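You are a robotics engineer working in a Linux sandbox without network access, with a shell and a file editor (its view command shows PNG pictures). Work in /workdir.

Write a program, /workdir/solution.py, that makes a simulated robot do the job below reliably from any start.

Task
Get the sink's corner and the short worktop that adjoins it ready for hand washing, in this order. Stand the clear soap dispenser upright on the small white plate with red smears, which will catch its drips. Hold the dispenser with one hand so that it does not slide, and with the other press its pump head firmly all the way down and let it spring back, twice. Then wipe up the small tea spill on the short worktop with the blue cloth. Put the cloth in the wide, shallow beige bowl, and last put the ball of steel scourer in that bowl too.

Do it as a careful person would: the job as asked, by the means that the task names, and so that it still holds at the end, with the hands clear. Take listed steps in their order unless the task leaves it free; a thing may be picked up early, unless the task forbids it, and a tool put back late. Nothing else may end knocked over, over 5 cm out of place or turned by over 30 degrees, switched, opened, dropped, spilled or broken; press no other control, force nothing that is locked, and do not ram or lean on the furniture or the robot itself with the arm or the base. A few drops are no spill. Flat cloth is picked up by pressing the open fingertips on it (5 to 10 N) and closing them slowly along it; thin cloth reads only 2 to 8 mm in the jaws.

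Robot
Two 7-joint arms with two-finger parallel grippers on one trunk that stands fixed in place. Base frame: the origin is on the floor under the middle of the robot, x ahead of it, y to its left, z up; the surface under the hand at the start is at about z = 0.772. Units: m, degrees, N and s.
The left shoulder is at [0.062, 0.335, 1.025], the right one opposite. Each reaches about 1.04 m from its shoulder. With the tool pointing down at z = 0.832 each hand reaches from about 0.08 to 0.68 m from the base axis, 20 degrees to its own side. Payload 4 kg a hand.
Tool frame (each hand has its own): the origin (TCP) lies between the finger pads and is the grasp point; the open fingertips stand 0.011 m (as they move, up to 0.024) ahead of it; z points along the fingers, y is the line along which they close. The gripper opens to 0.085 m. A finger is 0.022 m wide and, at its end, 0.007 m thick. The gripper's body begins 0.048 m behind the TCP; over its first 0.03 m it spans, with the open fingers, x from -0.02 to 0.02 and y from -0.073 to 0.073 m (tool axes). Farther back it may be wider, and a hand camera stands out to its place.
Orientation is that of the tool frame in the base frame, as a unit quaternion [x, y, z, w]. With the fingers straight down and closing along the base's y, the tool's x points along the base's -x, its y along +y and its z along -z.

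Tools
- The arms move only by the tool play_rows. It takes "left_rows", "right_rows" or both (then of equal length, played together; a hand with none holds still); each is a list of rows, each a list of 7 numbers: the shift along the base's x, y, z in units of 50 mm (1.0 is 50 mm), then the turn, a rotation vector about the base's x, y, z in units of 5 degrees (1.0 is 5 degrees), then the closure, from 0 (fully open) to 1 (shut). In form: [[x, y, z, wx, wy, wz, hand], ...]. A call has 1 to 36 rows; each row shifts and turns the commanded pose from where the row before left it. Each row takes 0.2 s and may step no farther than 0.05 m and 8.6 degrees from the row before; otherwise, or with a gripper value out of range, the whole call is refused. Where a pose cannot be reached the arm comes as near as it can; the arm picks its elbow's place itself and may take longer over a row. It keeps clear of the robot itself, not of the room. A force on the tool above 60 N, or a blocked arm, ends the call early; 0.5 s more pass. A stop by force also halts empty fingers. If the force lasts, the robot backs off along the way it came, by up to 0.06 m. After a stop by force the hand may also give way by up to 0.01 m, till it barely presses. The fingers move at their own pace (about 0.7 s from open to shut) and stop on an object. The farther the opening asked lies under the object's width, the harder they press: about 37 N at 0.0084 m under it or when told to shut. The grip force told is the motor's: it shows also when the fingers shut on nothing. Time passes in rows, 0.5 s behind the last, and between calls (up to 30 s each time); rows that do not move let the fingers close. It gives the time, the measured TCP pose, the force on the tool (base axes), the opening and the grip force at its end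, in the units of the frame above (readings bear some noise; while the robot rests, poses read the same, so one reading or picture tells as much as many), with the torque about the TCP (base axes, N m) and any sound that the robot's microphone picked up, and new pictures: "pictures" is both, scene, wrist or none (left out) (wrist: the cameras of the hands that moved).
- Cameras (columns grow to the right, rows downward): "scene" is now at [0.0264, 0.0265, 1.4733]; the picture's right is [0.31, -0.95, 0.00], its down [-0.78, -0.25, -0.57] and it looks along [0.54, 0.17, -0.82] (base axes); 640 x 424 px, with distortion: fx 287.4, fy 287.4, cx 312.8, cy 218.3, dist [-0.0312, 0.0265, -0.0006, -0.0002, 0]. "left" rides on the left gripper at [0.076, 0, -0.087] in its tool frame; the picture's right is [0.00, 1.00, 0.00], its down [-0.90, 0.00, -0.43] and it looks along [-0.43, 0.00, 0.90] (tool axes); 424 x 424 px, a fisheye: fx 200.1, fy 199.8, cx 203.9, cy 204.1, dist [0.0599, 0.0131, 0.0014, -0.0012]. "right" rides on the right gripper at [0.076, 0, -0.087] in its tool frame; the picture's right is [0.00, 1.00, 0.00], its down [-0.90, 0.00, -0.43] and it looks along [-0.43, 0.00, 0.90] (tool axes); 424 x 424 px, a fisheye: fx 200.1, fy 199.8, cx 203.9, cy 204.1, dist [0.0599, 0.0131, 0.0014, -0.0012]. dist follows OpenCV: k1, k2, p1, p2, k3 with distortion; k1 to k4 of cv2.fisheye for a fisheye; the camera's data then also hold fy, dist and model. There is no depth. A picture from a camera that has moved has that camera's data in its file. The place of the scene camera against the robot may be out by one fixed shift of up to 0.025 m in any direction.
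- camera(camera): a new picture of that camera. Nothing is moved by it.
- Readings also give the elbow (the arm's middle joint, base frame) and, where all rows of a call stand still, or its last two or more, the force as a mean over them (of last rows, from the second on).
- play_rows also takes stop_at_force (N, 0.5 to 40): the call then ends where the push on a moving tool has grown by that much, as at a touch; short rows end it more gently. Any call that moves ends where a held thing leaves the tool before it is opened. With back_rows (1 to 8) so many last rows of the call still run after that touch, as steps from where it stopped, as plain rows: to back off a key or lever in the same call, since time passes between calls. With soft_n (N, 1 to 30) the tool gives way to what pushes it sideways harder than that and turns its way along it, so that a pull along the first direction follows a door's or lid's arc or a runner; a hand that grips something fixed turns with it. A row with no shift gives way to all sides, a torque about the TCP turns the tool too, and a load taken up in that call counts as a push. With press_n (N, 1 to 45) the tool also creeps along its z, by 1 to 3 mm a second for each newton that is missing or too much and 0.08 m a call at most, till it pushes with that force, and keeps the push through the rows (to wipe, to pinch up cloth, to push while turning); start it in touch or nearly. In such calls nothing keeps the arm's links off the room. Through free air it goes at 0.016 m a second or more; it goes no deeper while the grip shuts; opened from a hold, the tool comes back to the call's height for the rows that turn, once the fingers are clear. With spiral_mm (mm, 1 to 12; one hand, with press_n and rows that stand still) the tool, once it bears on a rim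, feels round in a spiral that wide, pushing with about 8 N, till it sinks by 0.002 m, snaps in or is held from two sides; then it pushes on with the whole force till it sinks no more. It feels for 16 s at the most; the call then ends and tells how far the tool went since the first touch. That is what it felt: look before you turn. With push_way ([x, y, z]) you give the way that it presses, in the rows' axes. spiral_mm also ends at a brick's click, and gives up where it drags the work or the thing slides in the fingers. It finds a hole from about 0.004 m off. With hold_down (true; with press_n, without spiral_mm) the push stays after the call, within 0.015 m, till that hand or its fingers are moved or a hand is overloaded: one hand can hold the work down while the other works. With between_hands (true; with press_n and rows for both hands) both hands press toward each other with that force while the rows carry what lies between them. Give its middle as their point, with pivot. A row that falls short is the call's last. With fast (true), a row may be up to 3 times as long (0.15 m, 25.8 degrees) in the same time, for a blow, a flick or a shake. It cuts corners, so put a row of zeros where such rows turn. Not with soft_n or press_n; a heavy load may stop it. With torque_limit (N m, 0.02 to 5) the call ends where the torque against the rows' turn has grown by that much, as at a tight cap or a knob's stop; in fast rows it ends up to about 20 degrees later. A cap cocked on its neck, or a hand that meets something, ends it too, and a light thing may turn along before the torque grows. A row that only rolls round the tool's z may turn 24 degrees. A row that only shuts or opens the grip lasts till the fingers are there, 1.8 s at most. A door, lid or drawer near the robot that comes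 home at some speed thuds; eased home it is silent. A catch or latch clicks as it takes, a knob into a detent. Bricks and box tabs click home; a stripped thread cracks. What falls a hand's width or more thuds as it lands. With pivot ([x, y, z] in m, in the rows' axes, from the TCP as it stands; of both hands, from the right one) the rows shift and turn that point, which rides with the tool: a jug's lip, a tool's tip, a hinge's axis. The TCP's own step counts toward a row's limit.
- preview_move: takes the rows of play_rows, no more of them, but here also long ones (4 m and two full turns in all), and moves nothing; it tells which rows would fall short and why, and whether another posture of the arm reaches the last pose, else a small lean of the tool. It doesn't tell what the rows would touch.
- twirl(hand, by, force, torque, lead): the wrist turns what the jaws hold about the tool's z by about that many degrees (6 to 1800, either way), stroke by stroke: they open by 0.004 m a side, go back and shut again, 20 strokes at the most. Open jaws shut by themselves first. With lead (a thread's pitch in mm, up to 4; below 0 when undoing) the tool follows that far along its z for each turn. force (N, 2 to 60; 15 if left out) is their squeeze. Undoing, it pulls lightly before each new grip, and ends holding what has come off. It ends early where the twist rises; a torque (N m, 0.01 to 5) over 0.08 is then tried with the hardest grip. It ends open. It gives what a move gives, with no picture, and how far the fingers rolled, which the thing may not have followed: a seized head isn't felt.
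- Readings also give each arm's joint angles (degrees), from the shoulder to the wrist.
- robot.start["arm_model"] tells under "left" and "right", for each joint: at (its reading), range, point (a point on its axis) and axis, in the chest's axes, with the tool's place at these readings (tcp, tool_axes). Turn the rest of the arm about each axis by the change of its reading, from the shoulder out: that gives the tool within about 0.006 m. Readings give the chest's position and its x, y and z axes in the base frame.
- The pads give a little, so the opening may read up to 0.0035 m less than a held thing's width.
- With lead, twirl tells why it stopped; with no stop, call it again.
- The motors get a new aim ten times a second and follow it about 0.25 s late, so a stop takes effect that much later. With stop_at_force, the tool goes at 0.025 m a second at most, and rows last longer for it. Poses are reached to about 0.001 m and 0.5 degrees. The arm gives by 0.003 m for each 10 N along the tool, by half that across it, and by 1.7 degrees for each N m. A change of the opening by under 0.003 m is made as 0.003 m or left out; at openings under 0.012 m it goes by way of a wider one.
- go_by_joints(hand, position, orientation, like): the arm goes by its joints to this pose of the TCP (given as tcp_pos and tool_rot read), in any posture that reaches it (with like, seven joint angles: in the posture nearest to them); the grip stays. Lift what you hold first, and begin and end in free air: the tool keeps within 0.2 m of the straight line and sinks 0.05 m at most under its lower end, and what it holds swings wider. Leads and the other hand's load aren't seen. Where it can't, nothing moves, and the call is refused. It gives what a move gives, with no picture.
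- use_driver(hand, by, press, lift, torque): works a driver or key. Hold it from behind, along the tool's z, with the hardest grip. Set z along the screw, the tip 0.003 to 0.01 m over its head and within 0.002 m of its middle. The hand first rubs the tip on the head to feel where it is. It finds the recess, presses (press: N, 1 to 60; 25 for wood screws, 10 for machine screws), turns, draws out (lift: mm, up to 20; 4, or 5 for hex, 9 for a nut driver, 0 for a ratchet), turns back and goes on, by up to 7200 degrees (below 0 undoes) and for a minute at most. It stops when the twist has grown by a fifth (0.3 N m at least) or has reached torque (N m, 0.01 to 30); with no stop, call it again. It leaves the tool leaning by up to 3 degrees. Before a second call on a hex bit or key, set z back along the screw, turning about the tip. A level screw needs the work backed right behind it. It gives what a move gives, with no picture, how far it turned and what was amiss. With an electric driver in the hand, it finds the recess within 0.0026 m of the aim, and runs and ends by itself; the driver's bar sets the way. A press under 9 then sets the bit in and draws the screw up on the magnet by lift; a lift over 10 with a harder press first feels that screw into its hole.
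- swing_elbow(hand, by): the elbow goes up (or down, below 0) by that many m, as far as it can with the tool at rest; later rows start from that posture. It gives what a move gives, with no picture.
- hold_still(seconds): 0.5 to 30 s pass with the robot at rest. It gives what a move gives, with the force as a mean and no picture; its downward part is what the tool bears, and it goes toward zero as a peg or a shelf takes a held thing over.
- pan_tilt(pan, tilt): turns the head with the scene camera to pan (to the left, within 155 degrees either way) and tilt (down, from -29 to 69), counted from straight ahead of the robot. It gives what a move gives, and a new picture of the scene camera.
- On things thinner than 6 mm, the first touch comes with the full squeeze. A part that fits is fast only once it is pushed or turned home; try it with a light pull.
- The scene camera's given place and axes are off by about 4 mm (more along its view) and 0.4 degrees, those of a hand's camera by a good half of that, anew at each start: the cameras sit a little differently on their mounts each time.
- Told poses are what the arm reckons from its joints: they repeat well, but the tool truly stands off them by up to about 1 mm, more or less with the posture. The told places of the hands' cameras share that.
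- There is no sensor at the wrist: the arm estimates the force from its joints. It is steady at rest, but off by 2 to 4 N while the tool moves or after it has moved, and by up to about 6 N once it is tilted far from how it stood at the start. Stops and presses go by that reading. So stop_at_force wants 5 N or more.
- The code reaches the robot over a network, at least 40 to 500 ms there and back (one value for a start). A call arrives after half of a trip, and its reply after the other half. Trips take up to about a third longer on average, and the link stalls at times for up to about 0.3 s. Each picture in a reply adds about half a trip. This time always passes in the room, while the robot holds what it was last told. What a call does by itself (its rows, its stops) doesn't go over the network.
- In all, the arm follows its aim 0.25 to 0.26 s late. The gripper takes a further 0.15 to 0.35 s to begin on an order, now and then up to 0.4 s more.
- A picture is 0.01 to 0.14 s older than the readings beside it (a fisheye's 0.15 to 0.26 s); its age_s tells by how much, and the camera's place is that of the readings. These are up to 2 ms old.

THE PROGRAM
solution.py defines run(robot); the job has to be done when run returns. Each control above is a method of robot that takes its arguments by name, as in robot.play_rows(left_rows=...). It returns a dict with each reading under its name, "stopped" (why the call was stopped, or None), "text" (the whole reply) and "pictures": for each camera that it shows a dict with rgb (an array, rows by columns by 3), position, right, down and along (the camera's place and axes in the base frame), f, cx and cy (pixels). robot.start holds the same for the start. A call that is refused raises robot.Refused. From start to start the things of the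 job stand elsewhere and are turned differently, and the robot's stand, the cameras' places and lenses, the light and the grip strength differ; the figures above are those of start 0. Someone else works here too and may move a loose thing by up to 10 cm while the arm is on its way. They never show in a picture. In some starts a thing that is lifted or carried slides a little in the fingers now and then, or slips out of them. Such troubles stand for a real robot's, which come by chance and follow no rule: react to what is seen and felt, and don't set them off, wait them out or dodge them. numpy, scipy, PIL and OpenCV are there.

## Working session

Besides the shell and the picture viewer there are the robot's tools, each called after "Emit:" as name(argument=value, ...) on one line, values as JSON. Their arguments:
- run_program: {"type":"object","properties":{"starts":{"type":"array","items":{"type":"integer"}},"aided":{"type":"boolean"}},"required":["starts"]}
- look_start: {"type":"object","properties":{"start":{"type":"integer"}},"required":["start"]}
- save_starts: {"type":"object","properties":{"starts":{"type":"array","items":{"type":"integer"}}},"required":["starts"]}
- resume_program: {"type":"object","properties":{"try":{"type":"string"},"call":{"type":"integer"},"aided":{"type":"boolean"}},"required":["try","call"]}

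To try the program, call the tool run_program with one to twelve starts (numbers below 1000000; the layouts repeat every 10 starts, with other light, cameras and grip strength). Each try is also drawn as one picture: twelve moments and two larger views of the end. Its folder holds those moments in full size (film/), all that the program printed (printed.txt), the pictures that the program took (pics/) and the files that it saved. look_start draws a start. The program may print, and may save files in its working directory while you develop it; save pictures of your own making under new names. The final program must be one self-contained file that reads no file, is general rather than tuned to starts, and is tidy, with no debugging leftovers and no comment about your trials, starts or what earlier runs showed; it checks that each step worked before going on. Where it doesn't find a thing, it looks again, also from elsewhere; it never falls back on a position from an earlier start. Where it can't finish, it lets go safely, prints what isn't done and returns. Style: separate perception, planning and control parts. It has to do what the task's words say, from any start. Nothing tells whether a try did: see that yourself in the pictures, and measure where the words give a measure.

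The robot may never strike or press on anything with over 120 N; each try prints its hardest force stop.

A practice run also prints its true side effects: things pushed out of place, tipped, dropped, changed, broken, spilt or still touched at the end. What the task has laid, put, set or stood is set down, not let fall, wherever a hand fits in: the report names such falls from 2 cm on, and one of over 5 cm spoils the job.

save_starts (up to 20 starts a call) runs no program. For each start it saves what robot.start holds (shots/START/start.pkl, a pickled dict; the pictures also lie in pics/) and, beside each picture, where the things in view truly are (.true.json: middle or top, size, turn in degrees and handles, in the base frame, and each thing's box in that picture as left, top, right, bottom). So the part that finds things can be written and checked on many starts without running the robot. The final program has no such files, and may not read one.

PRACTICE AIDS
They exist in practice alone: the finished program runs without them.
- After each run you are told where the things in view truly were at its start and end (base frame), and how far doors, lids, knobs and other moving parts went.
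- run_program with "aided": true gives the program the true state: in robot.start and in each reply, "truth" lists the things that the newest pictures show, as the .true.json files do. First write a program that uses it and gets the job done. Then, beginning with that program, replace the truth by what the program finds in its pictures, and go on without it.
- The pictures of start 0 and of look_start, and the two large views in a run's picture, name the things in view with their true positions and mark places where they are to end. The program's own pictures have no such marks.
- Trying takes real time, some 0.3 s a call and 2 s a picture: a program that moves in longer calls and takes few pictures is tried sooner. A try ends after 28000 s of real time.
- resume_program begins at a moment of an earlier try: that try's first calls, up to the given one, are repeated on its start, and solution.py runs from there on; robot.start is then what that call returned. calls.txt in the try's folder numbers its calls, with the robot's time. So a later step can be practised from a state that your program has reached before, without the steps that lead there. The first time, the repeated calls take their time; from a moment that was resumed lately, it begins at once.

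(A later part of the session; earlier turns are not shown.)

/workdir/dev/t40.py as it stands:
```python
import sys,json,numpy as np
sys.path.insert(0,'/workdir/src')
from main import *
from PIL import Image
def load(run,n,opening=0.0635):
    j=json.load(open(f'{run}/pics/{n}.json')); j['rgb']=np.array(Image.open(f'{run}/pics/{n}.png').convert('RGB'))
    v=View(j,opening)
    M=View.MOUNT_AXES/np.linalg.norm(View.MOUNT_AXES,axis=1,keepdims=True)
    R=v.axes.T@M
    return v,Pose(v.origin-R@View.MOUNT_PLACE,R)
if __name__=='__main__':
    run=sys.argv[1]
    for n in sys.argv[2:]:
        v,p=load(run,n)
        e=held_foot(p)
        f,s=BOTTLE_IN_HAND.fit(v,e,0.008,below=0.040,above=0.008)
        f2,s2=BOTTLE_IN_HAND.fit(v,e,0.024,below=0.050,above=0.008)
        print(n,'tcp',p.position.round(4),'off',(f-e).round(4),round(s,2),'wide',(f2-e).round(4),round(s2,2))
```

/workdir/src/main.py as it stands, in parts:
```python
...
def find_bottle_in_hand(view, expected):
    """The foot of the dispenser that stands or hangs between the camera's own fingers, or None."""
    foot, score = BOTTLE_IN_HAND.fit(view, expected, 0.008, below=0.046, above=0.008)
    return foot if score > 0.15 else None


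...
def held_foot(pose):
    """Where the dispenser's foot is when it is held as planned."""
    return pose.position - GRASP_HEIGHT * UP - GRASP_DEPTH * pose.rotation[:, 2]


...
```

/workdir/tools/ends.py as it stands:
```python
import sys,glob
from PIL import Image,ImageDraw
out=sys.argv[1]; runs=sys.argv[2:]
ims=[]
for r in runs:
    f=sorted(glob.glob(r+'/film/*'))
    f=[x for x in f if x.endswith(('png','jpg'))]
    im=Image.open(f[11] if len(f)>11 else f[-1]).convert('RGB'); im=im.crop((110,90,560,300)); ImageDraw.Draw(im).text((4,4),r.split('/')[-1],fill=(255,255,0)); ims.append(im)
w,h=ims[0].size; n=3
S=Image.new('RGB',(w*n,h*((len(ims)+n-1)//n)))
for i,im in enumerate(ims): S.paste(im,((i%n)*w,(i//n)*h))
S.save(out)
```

Emit:
run_program(starts=[11540,22651,33762,44873,55984,66095,77106,88217,99328,110439,221543,332657])

```text
start 11540: the program ran to its end; ended at 215 s after 167 calls; force stops 0; side effects: none; picture: runs/030_start11540/film.png
truly, at the start (base frame, m): clear soap dispenser middle [0.627, -0.197, 0.972], turned 77.0 degrees; side plate middle [0.447, -0.08, 0.91], turned -90.0 degrees; soap pump middle [0.634, -0.195, 1.056], slid to -0.0 (shut 0.0, open 0.009); blue scouring cloth middle [0.594, 0.129, 0.912], its own corners [[0.539, 0.162, 0.901], [0.561, 0.072, 0.901], [0.639, 0.106, 0.931], [0.639, 0.192, 0.901]], 94% lying open; pasta bowl middle [0.37, 0.408, 0.922], turned -170.0 degrees; steel scourer middle [0.697, 0.202, 0.912], turned -26.0 degrees; cold tap middle [0.705, -0.764, 1.154], turned to 0.0 degrees (shut 0.0, open 90.0)
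truly, at the end (base frame, m): clear soap dispenser middle [0.443, -0.081, 0.978], turned 137.0 degrees; side plate middle [0.448, -0.08, 0.91], turned -90.0 degrees; soap pump middle [0.446, -0.073, 1.062], slid to -0.0 (shut 0.0, open 0.009); blue scouring cloth middle [0.371, 0.415, 0.918], its own corners [[0.321, 0.404, 0.907], [0.349, 0.36, 0.906], [0.42, 0.403, 0.927], [0.41, 0.45, 0.916]], 75% lying open; pasta bowl middle [0.37, 0.408, 0.922], turned -170.0 degrees; steel scourer middle [0.375, 0.392, 0.928], turned 39.0 degrees; creased paper towel middle [0.729, -0.287, 0.932], its own corners [[0.725, -0.225, 0.9], [0.762, -0.316, 0.9], [0.781, -0.339, 0.961], [0.711, -0.247, 0.973]], 29% lying open; yellow sponge middle [0.782, -0.388, 0.911]
truly, parts that move: soap pump slides from 0 (shut) to 9 (open) mm: -0 at the start, -0 to 9 on the way, -0 at the end; cold tap turns from 0 (shut) to 90 (open) degrees: 0 at the start, 0 to 0 on the way, 0 at the end; right pan cupboard door turns from 0 (shut) to 108 (open) degrees: 0 at the start, 0 to 0 on the way, 0 at the end; food waste caddy lid turns from 0 (shut) to 108 (open) degrees: -0 at the start, -0 to -0 on the way, -0 at the end; food waste caddy handle turns from -94 (shut) to 94 (open) degrees: -94 at the start, -94 to -94 on the way, -94 at the end; left pan cupboard door turns from 0 (shut) to 108 (open) degrees: 0 at the start, 0 to 0 on the way, 0 at the end
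The job is done.

start 22651: the program ran to its end; ended at 171 s after 154 calls; force stops 0; side effects: none; picture: runs/030_start22651/film.png
truly, at the start (base frame, m): clear soap dispenser middle [0.511, -0.206, 0.972], turned 128.0 degrees; side plate middle [0.447, -0.03, 0.91], turned -90.0 degrees; soap pump middle [0.514, -0.199, 1.056], slid to -0.0 (shut 0.0, open 0.009); blue scouring cloth middle [0.594, 0.179, 0.912], its own corners [[0.539, 0.212, 0.901], [0.561, 0.122, 0.901], [0.639, 0.156, 0.931], [0.639, 0.242, 0.901]], 94% lying open; pasta bowl middle [0.336, 0.471, 0.922], turned 180.0 degrees; steel scourer middle [0.735, 0.08, 0.912], turned -45.0 degrees
truly, at the end (base frame, m): clear soap dispenser middle [0.45, -0.031, 0.978], turned 139.0 degrees; side plate middle [0.448, -0.03, 0.91], turned -90.0 degrees; soap pump middle [0.452, -0.023, 1.062], slid to -0.0 (shut 0.0, open 0.009); blue scouring cloth middle [0.339, 0.48, 0.919], its own corners [[0.286, 0.473, 0.908], [0.332, 0.418, 0.906], [0.389, 0.471, 0.931], [0.361, 0.517, 0.91]], 82% lying open; pasta bowl middle [0.336, 0.471, 0.922], turned 180.0 degrees; steel scourer middle [0.334, 0.458, 0.926], turned 18.0 degrees; creased paper towel middle [0.729, -0.237, 0.932], its own corners [[0.725, -0.175, 0.9], [0.762, -0.266, 0.9], [0.781, -0.289, 0.961], [0.711, -0.197, 0.973]], 29% lying open; yellow sponge middle [0.782, -0.338, 0.911]
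truly, parts that move: soap pump slides from 0 (shut) to 9 (open) mm: -0 at the start, -0 to 9 on the way, -0 at the end; hot tap turns from 0 (shut) to 90 (open) degrees: 0 at the start, 0 to 0 on the way, 0 at the end; cold tap turns from 0 (shut) to 90 (open) degrees: 0 at the start, 0 to 0 on the way, 0 at the end; right pan cupboard door turns from 0 (shut) to 108 (open) degrees: 0 at the start, 0 to 0 on the way, 0 at the end; food waste caddy lid turns from 0 (shut) to 108 (open) degrees: -0 at the start, -0 to -0 on the way, -0 at the end; food waste caddy handle turns from -94 (shut) to 94 (open) degrees: -94 at the start, -94 to -94 on the way, -94 at the end; left pan cupboard door turns from 0 (shut) to 108 (open) degrees: 0 at the start, 0 to 0 on the way, 0 at the end
The job is done.

start 33762: the program ran to its end; ended at 205 s after 157 calls; force stops 0; side effects: none; picture: runs/030_start33762/film.png
truly, at the start (base frame, m): clear soap dispenser middle [0.658, -0.276, 0.972], turned 113.0 degrees; side plate middle [0.447, -0.08, 0.91], turned -90.0 degrees; soap pump middle [0.663, -0.27, 1.056], slid to -0.0 (shut 0.0, open 0.009); blue scouring cloth middle [0.594, 0.129, 0.912], its own corners [[0.539, 0.162, 0.901], [0.561, 0.072, 0.901], [0.639, 0.106, 0.931], [0.639, 0.192, 0.901]], 94% lying open; pasta bowl middle [0.374, 0.413, 0.922], turned -46.0 degrees; steel scourer middle [0.775, 0.059, 0.912], turned -130.0 degrees
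truly, at the end (base frame, m): clear soap dispenser middle [0.448, -0.078, 0.978], turned 157.0 degrees; side plate middle [0.448, -0.08, 0.91], turned -90.0 degrees; soap pump middle [0.448, -0.07, 1.062], slid to -0.0 (shut 0.0, open 0.009); blue scouring cloth middle [0.382, 0.42, 0.916], its own corners [[0.323, 0.428, 0.907], [0.349, 0.369, 0.907], [0.43, 0.4, 0.925], [0.416, 0.483, 0.945]], 90% lying open; pasta bowl middle [0.374, 0.413, 0.922], turned -46.0 degrees; steel scourer middle [0.38, 0.401, 0.929], turned -98.0 degrees; creased paper towel middle [0.729, -0.287, 0.932], its own corners [[0.725, -0.225, 0.9], [0.762, -0.316, 0.9], [0.781, -0.339, 0.961], [0.711, -0.247, 0.973]], 29% lying open; yellow sponge middle [0.782, -0.388, 0.911]
truly, parts that move: soap pump slides from 0 (shut) to 9 (open) mm: -0 at the start, -0 to 9 on the way, -0 at the end; right pan cupboard door turns from 0 (shut) to 108 (open) degrees: 0 at the start, 0 to 0 on the way, 0 at the end; food waste caddy lid turns from 0 (shut) to 108 (open) degrees: -0 at the start, -0 to -0 on the way, -0 at the end; food waste caddy handle turns from -94 (shut) to 94 (open) degrees: -94 at the start, -94 to -94 on the way, -94 at the end; left pan cupboard door turns from 0 (shut) to 108 (open) degrees: 0 at the start, 0 to 0 on the way, 0 at the end
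The job is done.

start 44873: the program ran to its end; ended at 189 s after 165 calls; force stops 0; side effects: none; picture: runs/030_start44873/film.png
truly, at the start (base frame, m): clear soap dispenser middle [0.529, -0.293, 0.972], turned -172.0 degrees; side plate middle [0.397, -0.08, 0.91], turned -90.0 degrees; soap pump middle [0.525, -0.287, 1.056], slid to -0.0 (shut 0.0, open 0.009); blue scouring cloth middle [0.544, 0.129, 0.912], its own corners [[0.489, 0.162, 0.901], [0.511, 0.072, 0.901], [0.589, 0.106, 0.931], [0.589, 0.192, 0.901]], 94% lying open; pasta bowl middle [0.409, 0.386, 0.922], turned 111.0 degrees; steel scourer middle [0.731, 0.018, 0.912], turned -82.0 degrees
truly, at the end (base frame, m): clear soap dispenser middle [0.395, -0.076, 0.978], turned -175.0 degrees; side plate middle [0.398, -0.08, 0.91], turned -90.0 degrees; soap pump middle [0.391, -0.069, 1.062], slid to -0.0 (shut 0.0, open 0.009); blue scouring cloth middle [0.411, 0.398, 0.917], its own corners [[0.361, 0.398, 0.907], [0.392, 0.338, 0.907], [0.461, 0.382, 0.924], [0.446, 0.462, 0.948]], 90% lying open; pasta bowl middle [0.409, 0.386, 0.922], turned 111.0 degrees; steel scourer middle [0.407, 0.379, 0.924], turned -36.0 degrees; creased paper towel middle [0.679, -0.287, 0.932], its own corners [[0.675, -0.225, 0.9], [0.712, -0.316, 0.9], [0.731, -0.339, 0.961], [0.661, -0.247, 0.973]], 29% lying open; yellow sponge middle [0.732, -0.388, 0.911]; coffee pot middle [0.69, 0.39, 1.0], turned -120.0 degrees
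truly, parts that move: soap pump slides from 0 (shut) to 9 (open) mm: -0 at the start, -0 to 9 on the way, -0 at the end; hot tap turns from 0 (shut) to 90 (open) degrees: 0 at the start, 0 to 0 on the way, 0 at the end; swivel spout turns from 0 (shut) to 80 (open) degrees: 0 at the start, 0 to 0 on the way, 0 at the end; cold tap turns from 0 (shut) to 90 (open) degrees: 0 at the start, 0 to 0 on the way, 0 at the end; right pan cupboard door turns from 0 (shut) to 108 (open) degrees: 0 at the start, 0 to 0 on the way, 0 at the end; food waste caddy handle turns from -94 (shut) to 94 (open) degrees: -94 at the start, -94 to -94 on the way, -94 at the end; food waste caddy lid turns from 0 (shut) to 108 (open) degrees: -0 at the start, -0 to -0 on the way, -0 at the end
The job is done.

start 55984: the program ran to its end; ended at 236 s after 191 calls; force stops 0; side effects: none; picture: runs/030_start55984/film.png
truly, at the start (base frame, m): clear soap dispenser middle [0.538, -0.257, 0.972], turned -12.0 degrees; side plate middle [0.447, -0.08, 0.91], turned -90.0 degrees; soap pump middle [0.54, -0.265, 1.056], slid to -0.0 (shut 0.0, open 0.009); blue scouring cloth middle [0.594, 0.129, 0.912], its own corners [[0.539, 0.162, 0.901], [0.561, 0.072, 0.901], [0.639, 0.106, 0.931], [0.639, 0.192, 0.901]], 94% lying open; pasta bowl middle [0.381, 0.406, 0.922], turned -33.0 degrees; steel scourer middle [0.752, 0.07, 0.912], turned 139.0 degrees
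truly, at the end (base frame, m): clear soap dispenser middle [0.442, -0.076, 0.978], turned 141.0 degrees; side plate middle [0.448, -0.08, 0.91], turned -90.0 degrees; soap pump middle [0.444, -0.069, 1.062], slid to -0.0 (shut 0.0, open 0.009); blue scouring cloth middle [0.381, 0.417, 0.916], its own corners [[0.32, 0.429, 0.925], [0.357, 0.36, 0.907], [0.424, 0.402, 0.933], [0.415, 0.483, 0.945]], 92% lying open; pasta bowl middle [0.381, 0.406, 0.922], turned -33.0 degrees; steel scourer middle [0.382, 0.403, 0.923], turned -176.0 degrees; creased paper towel middle [0.729, -0.287, 0.932], its own corners [[0.725, -0.225, 0.9], [0.762, -0.316, 0.9], [0.781, -0.339, 0.961], [0.711, -0.247, 0.973]], 29% lying open; yellow sponge middle [0.782, -0.388, 0.911]
truly, parts that move: soap pump slides from 0 (shut) to 9 (open) mm: -0 at the start, -0 to 9 on the way, -0 at the end; hot tap turns from 0 (shut) to 90 (open) degrees: 0 at the start, 0 to 0 on the way, 0 at the end; cold tap turns from 0 (shut) to 90 (open) degrees: 0 at the start, 0 to 0 on the way, 0 at the end; right pan cupboard door turns from 0 (shut) to 108 (open) degrees: 0 at the start, 0 to 0 on the way, 0 at the end; food waste caddy lid turns from 0 (shut) to 108 (open) degrees: -0 at the start, -0 to -0 on the way, -0 at the end; food waste caddy handle turns from -94 (shut) to 94 (open) degrees: -94 at the start, -94 to -94 on the way, -94 at the end; left pan cupboard door turns from 0 (shut) to 108 (open) degrees: 0 at the start, 0 to 0 on the way, 0 at the end
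The job is done.

start 66095: the program ran to its end; ended at 188 s after 168 calls; force stops 0; side effects: none; picture: runs/030_start66095/film.png
truly, at the start (base frame, m): clear soap dispenser middle [0.639, -0.245, 0.972], turned 150.0 degrees; side plate middle [0.447, -0.13, 0.91], turned -90.0 degrees; soap pump middle [0.64, -0.237, 1.056], slid to -0.0 (shut 0.0, open 0.009); blue scouring cloth middle [0.594, 0.079, 0.912], its own corners [[0.539, 0.112, 0.901], [0.561, 0.022, 0.901], [0.639, 0.056, 0.931], [0.639, 0.142, 0.901]], 94% lying open; pasta bowl middle [0.353, 0.32, 0.922], turned 176.0 degrees; steel scourer middle [0.685, -0.041, 0.912], turned -109.0 degrees
truly, at the end (base frame, m): clear soap dispenser middle [0.445, -0.129, 0.978], turned 170.0 degrees; side plate middle [0.447, -0.13, 0.91], turned -90.0 degrees; soap pump middle [0.443, -0.122, 1.062], slid to -0.0 (shut 0.0, open 0.009); blue scouring cloth middle [0.355, 0.326, 0.917], its own corners [[0.294, 0.342, 0.922], [0.323, 0.283, 0.907], [0.398, 0.306, 0.929], [0.392, 0.387, 0.941]], 87% lying open; pasta bowl middle [0.353, 0.32, 0.922], turned 176.0 degrees; steel scourer middle [0.364, 0.317, 0.927], turned -87.0 degrees; creased paper towel middle [0.729, -0.337, 0.932], its own corners [[0.725, -0.275, 0.9], [0.762, -0.366, 0.9], [0.781, -0.389, 0.961], [0.711, -0.297, 0.973]], 29% lying open; hot tap middle [0.705, -0.673, 1.15], turned to 0.0 degrees (shut 0.0, open 90.0); yellow sponge middle [0.782, -0.438, 0.911]; coffee pot middle [0.74, 0.34, 1.0], turned -120.0 degrees
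truly, parts that move: soap pump slides from 0 (shut) to 9 (open) mm: -0 at the start, -0 to 9 on the way, -0 at the end; hot tap turns from 0 (shut) to 90 (open) degrees: 0 at the start, 0 to 0 on the way, 0 at the end; right pan cupboard door turns from 0 (shut) to 108 (open) degrees: 0 at the start, 0 to 0 on the way, 0 at the end; food waste caddy lid turns from 0 (shut) to 108 (open) degrees: -0 at the start, -0 to -0 on the way, -0 at the end; food waste caddy handle turns from -94 (shut) to 94 (open) degrees: -94 at the start, -94 to -94 on the way, -94 at the end; left pan cupboard door turns from 0 (shut) to 108 (open) degrees: 0 at the start, 0 to 0 on the way, 0 at the end
The job is done.

start 77106: the program ran to its end; ended at 209 s after 180 calls; force stops 0; side effects: none; picture: runs/030_start77106/film.png
truly, at the start (base frame, m): clear soap dispenser middle [0.428, -0.216, 0.972], turned -81.0 degrees; side plate middle [0.447, -0.03, 0.91], turned -90.0 degrees; soap pump middle [0.422, -0.221, 1.056], slid to -0.0 (shut 0.0, open 0.009); blue scouring cloth middle [0.594, 0.179, 0.912], its own corners [[0.539, 0.212, 0.901], [0.561, 0.122, 0.901], [0.639, 0.156, 0.931], [0.639, 0.242, 0.901]], 94% lying open; pasta bowl middle [0.351, 0.397, 0.922], turned -14.0 degrees; steel scourer middle [0.705, 0.065, 0.912], turned 34.0 degrees
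truly, at the end (base frame, m): clear soap dispenser middle [0.447, -0.033, 0.978], turned -175.0 degrees; side plate middle [0.448, -0.03, 0.91], turned -90.0 degrees; soap pump middle [0.443, -0.026, 1.062], slid to -0.0 (shut 0.0, open 0.009); blue scouring cloth middle [0.35, 0.405, 0.916], its own corners [[0.288, 0.415, 0.925], [0.328, 0.354, 0.907], [0.393, 0.392, 0.931], [0.383, 0.47, 0.941]], 89% lying open; pasta bowl middle [0.351, 0.397, 0.922], turned -14.0 degrees; steel scourer middle [0.356, 0.395, 0.923], turned 79.0 degrees; creased paper towel middle [0.729, -0.237, 0.932], its own corners [[0.725, -0.175, 0.9], [0.762, -0.266, 0.9], [0.781, -0.289, 0.961], [0.711, -0.197, 0.973]], 29% lying open; yellow sponge middle [0.782, -0.338, 0.911]
truly, parts that move: soap pump slides from 0 (shut) to 9 (open) mm: -0 at the start, -0 to 9 on the way, -0 at the end; hot tap turns from 0 (shut) to 90 (open) degrees: 0 at the start, 0 to 0 on the way, 0 at the end; cold tap turns from 0 (shut) to 90 (open) degrees: 0 at the start, 0 to 0 on the way, 0 at the end; right pan cupboard door turns from 0 (shut) to 108 (open) degrees: 0 at the start, 0 to 0 on the way, 0 at the end; food waste caddy lid turns from 0 (shut) to 108 (open) degrees: -0 at the start, -0 to -0 on the way, -0 at the end; food waste caddy handle turns from -94 (shut) to 94 (open) degrees: -94 at the start, -94 to -94 on the way, -94 at the end
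The job is done.

start 88217: the program ran to its end; ended at 192 s after 181 calls; force stops 0; side effects: none; picture: runs/030_start88217/film.png
truly, at the start (base frame, m): clear soap dispenser middle [0.524, -0.19, 0.972], turned -105.0 degrees; side plate middle [0.447, -0.03, 0.91], turned -90.0 degrees; soap pump middle [0.516, -0.192, 1.056], slid to -0.0 (shut 0.0, open 0.009); blue scouring cloth middle [0.594, 0.179, 0.912], its own corners [[0.539, 0.212, 0.901], [0.561, 0.122, 0.901], [0.639, 0.156, 0.931], [0.639, 0.242, 0.901]], 94% lying open; pasta bowl middle [0.376, 0.433, 0.922], turned -127.0 degrees; steel scourer middle [0.741, 0.174, 0.912], turned 169.0 degrees
truly, at the end (base frame, m): clear soap dispenser middle [0.447, -0.03, 0.978], turned 180.0 degrees; side plate middle [0.448, -0.03, 0.91], turned -90.0 degrees; soap pump middle [0.444, -0.023, 1.062], slid to -0.0 (shut 0.0, open 0.009); blue scouring cloth middle [0.383, 0.441, 0.916], its own corners [[0.324, 0.444, 0.907], [0.363, 0.381, 0.912], [0.427, 0.428, 0.933], [0.409, 0.509, 0.946]], 91% lying open; pasta bowl middle [0.376, 0.433, 0.922], turned -127.0 degrees; steel scourer middle [0.382, 0.428, 0.927], turned -145.0 degrees; creased paper towel middle [0.729, -0.237, 0.932], its own corners [[0.725, -0.175, 0.9], [0.762, -0.266, 0.9], [0.781, -0.289, 0.961], [0.711, -0.197, 0.973]], 29% lying open; yellow sponge middle [0.782, -0.338, 0.911]
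truly, parts that move: soap pump slides from 0 (shut) to 9 (open) mm: -0 at the start, -0 to 9 on the way, -0 at the end; hot tap turns from 0 (shut) to 90 (open) degrees: 0 at the start, 0 to 0 on the way, 0 at the end; cold tap turns from 0 (shut) to 90 (open) degrees: 0 at the start, 0 to 0 on the way, 0 at the end; right pan cupboard door turns from 0 (shut) to 108 (open) degrees: 0 at the start, 0 to 0 on the way, 0 at the end; food waste caddy lid turns from 0 (shut) to 108 (open) degrees: -0 at the start, -0 to -0 on the way, -0 at the end; food waste caddy handle turns from -94 (shut) to 94 (open) degrees: -94 at the start, -94 to -94 on the way, -94 at the end; left pan cupboard door turns from 0 (shut) to 108 (open) degrees: 0 at the start, 0 to 0 on the way, 0 at the end
The job is done.

start 99328: the program ran to its end; ended at 234 s after 188 calls; force stops 0; side effects: none; picture: runs/030_start99328/film.png
truly, at the start (base frame, m): clear soap dispenser middle [0.498, -0.193, 0.972], turned -25.0 degrees; side plate middle [0.447, -0.03, 0.91], turned -90.0 degrees; soap pump middle [0.498, -0.201, 1.056], slid to -0.0 (shut 0.0, open 0.009); blue scouring cloth middle [0.594, 0.179, 0.912], its own corners [[0.539, 0.212, 0.901], [0.561, 0.122, 0.901], [0.639, 0.156, 0.931], [0.639, 0.242, 0.901]], 94% lying open; pasta bowl middle [0.371, 0.422, 0.922], turned -175.0 degrees; steel scourer middle [0.774, 0.016, 0.912], turned 96.0 degrees
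truly, at the end (base frame, m): clear soap dispenser middle [0.444, -0.034, 0.978], turned 121.0 degrees; side plate middle [0.448, -0.03, 0.91], turned -90.0 degrees; soap pump middle [0.448, -0.027, 1.062], slid to -0.0 (shut 0.0, open 0.009); blue scouring cloth middle [0.369, 0.434, 0.916], its own corners [[0.31, 0.446, 0.927], [0.345, 0.377, 0.907], [0.414, 0.419, 0.932], [0.404, 0.499, 0.945]], 91% lying open; pasta bowl middle [0.371, 0.422, 0.922], turned -175.0 degrees; steel scourer middle [0.371, 0.414, 0.923], turned 142.0 degrees; creased paper towel middle [0.729, -0.237, 0.932], its own corners [[0.725, -0.175, 0.9], [0.762, -0.266, 0.9], [0.781, -0.289, 0.961], [0.711, -0.197, 0.973]], 29% lying open; yellow sponge middle [0.782, -0.338, 0.911]
truly, parts that move: soap pump slides from 0 (shut) to 9 (open) mm: -0 at the start, -0 to 9 on the way, -0 at the end; hot tap turns from 0 (shut) to 90 (open) degrees: 0 at the start, 0 to 0 on the way, 0 at the end; swivel spout turns from 0 (shut) to 80 (open) degrees: 0 at the start, 0 to 0 on the way, 0 at the end; cold tap turns from 0 (shut) to 90 (open) degrees: 0 at the start, 0 to 0 on the way, 0 at the end; right pan cupboard door turns from 0 (shut) to 108 (open) degrees: 0 at the start, 0 to 0 on the way, 0 at the end; food waste caddy lid turns from 0 (shut) to 108 (open) degrees: -0 at the start, -0 to -0 on the way, -0 at the end; food waste caddy handle turns from -94 (shut) to 94 (open) degrees: -94 at the start, -94 to -94 on the way, -94 at the end; left pan cupboard door turns from 0 (shut) to 108 (open) degrees: 0 at the start, 0 to 0 on the way, 0 at the end
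The job is done.

start 110439: the program ran to its end; ended at 261 s after 169 calls; force stops 0; side effects: none; picture: runs/030_start110439/film.png
truly, at the start (base frame, m): clear soap dispenser middle [0.586, -0.261, 0.972], turned -162.0 degrees; side plate middle [0.447, -0.08, 0.91], turned -90.0 degrees; soap pump middle [0.581, -0.256, 1.056], slid to -0.0 (shut 0.0, open 0.009); blue scouring cloth middle [0.594, 0.129, 0.912], its own corners [[0.539, 0.162, 0.901], [0.561, 0.072, 0.901], [0.639, 0.106, 0.931], [0.639, 0.192, 0.901]], 94% lying open; pasta bowl middle [0.398, 0.391, 0.922], turned -5.0 degrees; steel scourer middle [0.773, 0.112, 0.912], turned 121.0 degrees; hot tap middle [0.705, -0.623, 1.15], turned to 0.0 degrees (shut 0.0, open 90.0); cold tap middle [0.705, -0.764, 1.154], turned to 0.0 degrees (shut 0.0, open 90.0)
truly, at the end (base frame, m): clear soap dispenser middle [0.437, -0.086, 0.978], turned -174.0 degrees; side plate middle [0.448, -0.08, 0.91], turned -90.0 degrees; soap pump middle [0.432, -0.08, 1.062], slid to -0.0 (shut 0.0, open 0.009); blue scouring cloth middle [0.395, 0.403, 0.917], its own corners [[0.335, 0.411, 0.927], [0.374, 0.345, 0.906], [0.444, 0.391, 0.929], [0.423, 0.472, 0.945]], 93% lying open; pasta bowl middle [0.398, 0.391, 0.922], turned -5.0 degrees; steel scourer middle [0.393, 0.384, 0.923], turned 155.0 degrees; hot tap middle [0.705, -0.623, 1.15], turned to 0.0 degrees (shut 0.0, open 90.0); creased paper towel middle [0.729, -0.287, 0.932], its own corners [[0.725, -0.225, 0.9], [0.762, -0.316, 0.9], [0.781, -0.339, 0.961], [0.711, -0.247, 0.973]], 29% lying open; yellow sponge middle [0.782, -0.388, 0.911]
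truly, parts that move: soap pump slides from 0 (shut) to 9 (open) mm: -0 at the start, -0 to 9 on the way, -0 at the end; hot tap turns from 0 (shut) to 90 (open) degrees: 0 at the start, 0 to 0 on the way, 0 at the end; cold tap turns from 0 (shut) to 90 (open) degrees: 0 at the start, 0 to 0 on the way, 0 at the end; right pan cupboard door turns from 0 (shut) to 108 (open) degrees: 0 at the start, 0 to 0 on the way, 0 at the end; food waste caddy lid turns from 0 (shut) to 108 (open) degrees: -0 at the start, -0 to -0 on the way, -0 at the end; food waste caddy handle turns from -94 (shut) to 94 (open) degrees: -94 at the start, -94 to -94 on the way, -94 at the end
The job is done.

start 221543: the program ran to its end; ended at 202 s after 167 calls; force stops 0; side effects: none; picture: runs/030_start221543/film.png
truly, at the start (base frame, m): clear soap dispenser middle [0.529, -0.293, 0.972], turned -172.0 degrees; side plate middle [0.397, -0.08, 0.91], turned -90.0 degrees; soap pump middle [0.525, -0.287, 1.056], slid to -0.0 (shut 0.0, open 0.009); blue scouring cloth middle [0.544, 0.129, 0.912], its own corners [[0.489, 0.162, 0.901], [0.511, 0.072, 0.901], [0.589, 0.106, 0.931], [0.589, 0.192, 0.901]], 94% lying open; pasta bowl middle [0.409, 0.386, 0.922], turned 111.0 degrees; steel scourer middle [0.731, 0.018, 0.912], turned -82.0 degrees
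truly, at the end (base frame, m): clear soap dispenser middle [0.396, -0.081, 0.978], turned -175.0 degrees; side plate middle [0.398, -0.08, 0.91], turned -90.0 degrees; soap pump middle [0.392, -0.075, 1.062], slid to -0.0 (shut 0.0, open 0.009); blue scouring cloth middle [0.41, 0.393, 0.919], its own corners [[0.36, 0.395, 0.907], [0.382, 0.345, 0.907], [0.456, 0.372, 0.927], [0.441, 0.429, 0.912]], 80% lying open; pasta bowl middle [0.409, 0.386, 0.922], turned 111.0 degrees; steel scourer middle [0.415, 0.38, 0.929], turned -43.0 degrees; creased paper towel middle [0.679, -0.287, 0.932], its own corners [[0.675, -0.225, 0.9], [0.712, -0.316, 0.9], [0.731, -0.339, 0.961], [0.661, -0.247, 0.973]], 29% lying open; yellow sponge middle [0.732, -0.388, 0.911]; coffee pot middle [0.69, 0.39, 1.0], turned -120.0 degrees
truly, parts that move: soap pump slides from 0 (shut) to 9 (open) mm: -0 at the start, -0 to 9 on the way, -0 at the end; hot tap turns from 0 (shut) to 90 (open) degrees: 0 at the start, 0 to 0 on the way, 0 at the end; cold tap turns from 0 (shut) to 90 (open) degrees: 0 at the start, 0 to 0 on the way, 0 at the end; right pan cupboard door turns from 0 (shut) to 108 (open) degrees: 0 at the start, 0 to 0 on the way, 0 at the end; food waste caddy handle turns from -94 (shut) to 94 (open) degrees: -94 at the start, -94 to -94 on the way, -94 at the end; food waste caddy lid turns from 0 (shut) to 108 (open) degrees: -0 at the start, -0 to -0 on the way, -0 at the end
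The job is done.

start 332657: the program ran to its end; ended at 224 s after 179 calls; force stops 0; side effects: none; picture: runs/030_start332657/film.png
truly, at the start (base frame, m): clear soap dispenser middle [0.524, -0.19, 0.972], turned -105.0 degrees; side plate middle [0.447, -0.03, 0.91], turned -90.0 degrees; soap pump middle [0.516, -0.192, 1.056], slid to -0.0 (shut 0.0, open 0.009); blue scouring cloth middle [0.594, 0.179, 0.912], its own corners [[0.539, 0.212, 0.901], [0.561, 0.122, 0.901], [0.639, 0.156, 0.931], [0.639, 0.242, 0.901]], 94% lying open; pasta bowl middle [0.376, 0.433, 0.922], turned -127.0 degrees; steel scourer middle [0.741, 0.174, 0.912], turned 169.0 degrees
truly, at the end (base frame, m): clear soap dispenser middle [0.443, -0.024, 0.978], turned -172.0 degrees; side plate middle [0.448, -0.03, 0.91], turned -90.0 degrees; soap pump middle [0.438, -0.018, 1.062], slid to -0.0 (shut 0.0, open 0.009); blue scouring cloth middle [0.372, 0.443, 0.92], its own corners [[0.324, 0.422, 0.907], [0.366, 0.382, 0.907], [0.422, 0.459, 0.907], [0.368, 0.518, 0.946]], 85% lying open; pasta bowl middle [0.376, 0.433, 0.922], turned -127.0 degrees; steel scourer middle [0.391, 0.426, 0.929], turned -124.0 degrees; creased paper towel middle [0.729, -0.237, 0.932], its own corners [[0.725, -0.175, 0.9], [0.762, -0.266, 0.9], [0.781, -0.289, 0.961], [0.711, -0.197, 0.973]], 29% lying open; yellow sponge middle [0.782, -0.338, 0.911]
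truly, parts that move: soap pump slides from 0 (shut) to 9 (open) mm: -0 at the start, -0 to 9 on the way, -0 at the end; hot tap turns from 0 (shut) to 90 (open) degrees: 0 at the start, 0 to 0 on the way, 0 at the end; cold tap turns from 0 (shut) to 90 (open) degrees: 0 at the start, 0 to 0 on the way, 0 at the end; right pan cupboard door turns from 0 (shut) to 108 (open) degrees: 0 at the start, 0 to 0 on the way, 0 at the end; food waste caddy lid turns from 0 (shut) to 108 (open) degrees: -0 at the start, -0 to -0 on the way, -0 at the end; food waste caddy handle turns from -94 (shut) to 94 (open) degrees: -94 at the start, -94 to -94 on the way, -94 at the end; left pan cupboard door turns from 0 (shut) to 108 (open) degrees: 0 at the start, 0 to 0 on the way, 0 at the end
The job is done.
```

```bash
cd /workdir && python tools/ends.py view/ends.png runs/030_* && cat > dev/t49.py <<'E'
import sys,glob,os
sys.path.insert(0,'/workdir/dev')
from t40 import *
for run in sys.argv[1:]:
    out=[]
    for f in sorted(glob.glob(run+'/pics/*_right.png'))[1:16]:
        v,p=load(run,os.path.basename(f)[:-4])
        if p.position[2]>1.01 or (not out and p.position[2]>0.968): continue
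        g=find_bottle_in_hand(v,held_foot(p))
        if g is not None and (not out or p.position[2]>0.985): out.append(1000*(p.position[2]-g[2]))
    print(run, 'slide mm %.1f'%(max(out)-out[0]), len(out))
E
python dev/t49.py runs/030_*; cmp solution.py src/main.py && cmp solution.py runs/030_start11540/solution.py && echo same; cat runs/030_*/printed.txt | sort | uniq -c
```

```text
runs/030_start110439 slide mm 6.0 7
runs/030_start11540 slide mm 0.6 7
runs/030_start221543 slide mm 0.4 7
runs/030_start22651 slide mm 0.4 7
runs/030_start332657 slide mm 0.2 7
runs/030_start33762 slide mm 0.0 7
runs/030_start44873 slide mm 0.6 7
runs/030_start55984 slide mm 1.0 7
runs/030_start66095 slide mm 0.4 7
runs/030_start77106 slide mm 0.0 7
runs/030_start88217 slide mm 0.4 7
runs/030_start99328 slide mm 0.8 7
same
     12 The job is done.
```

View /workdir/view/ends.png

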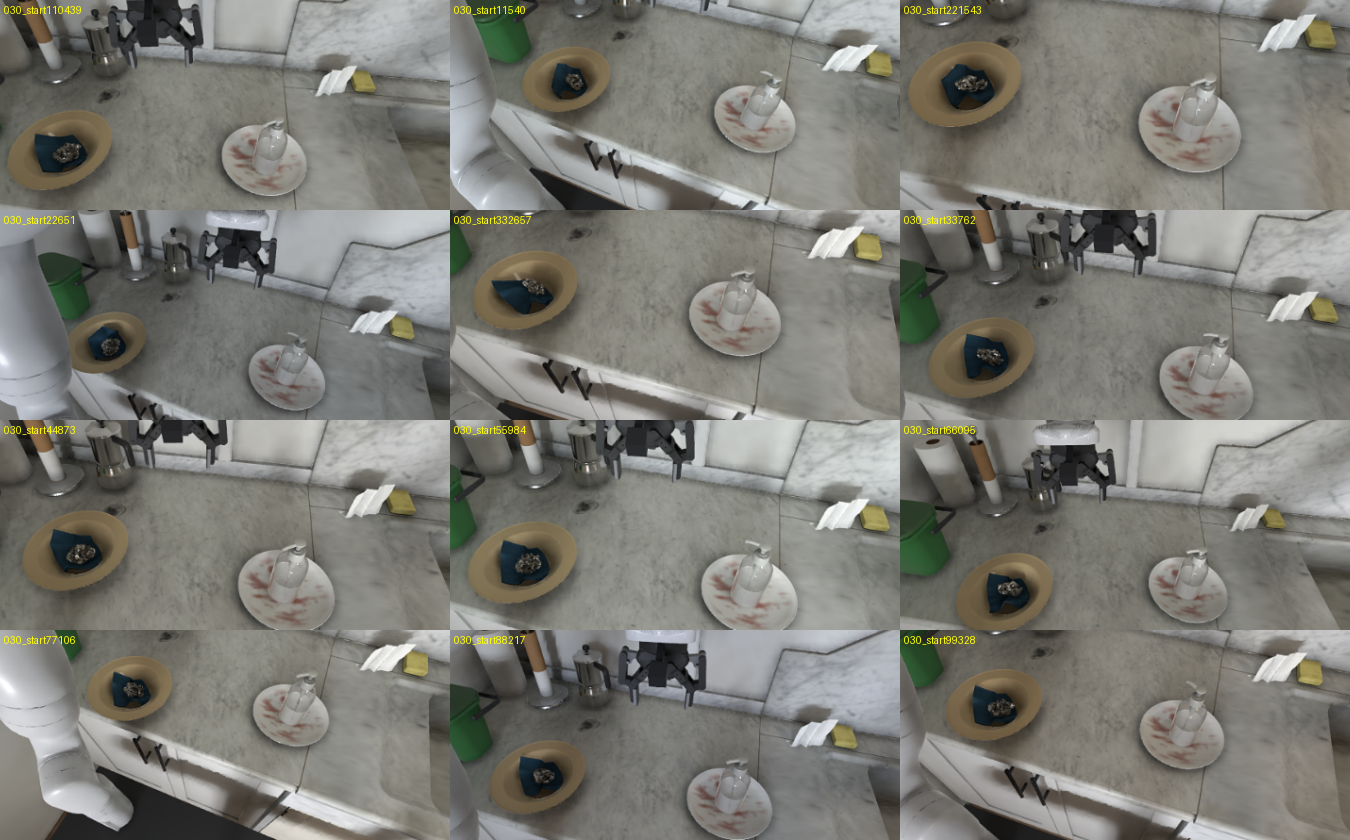

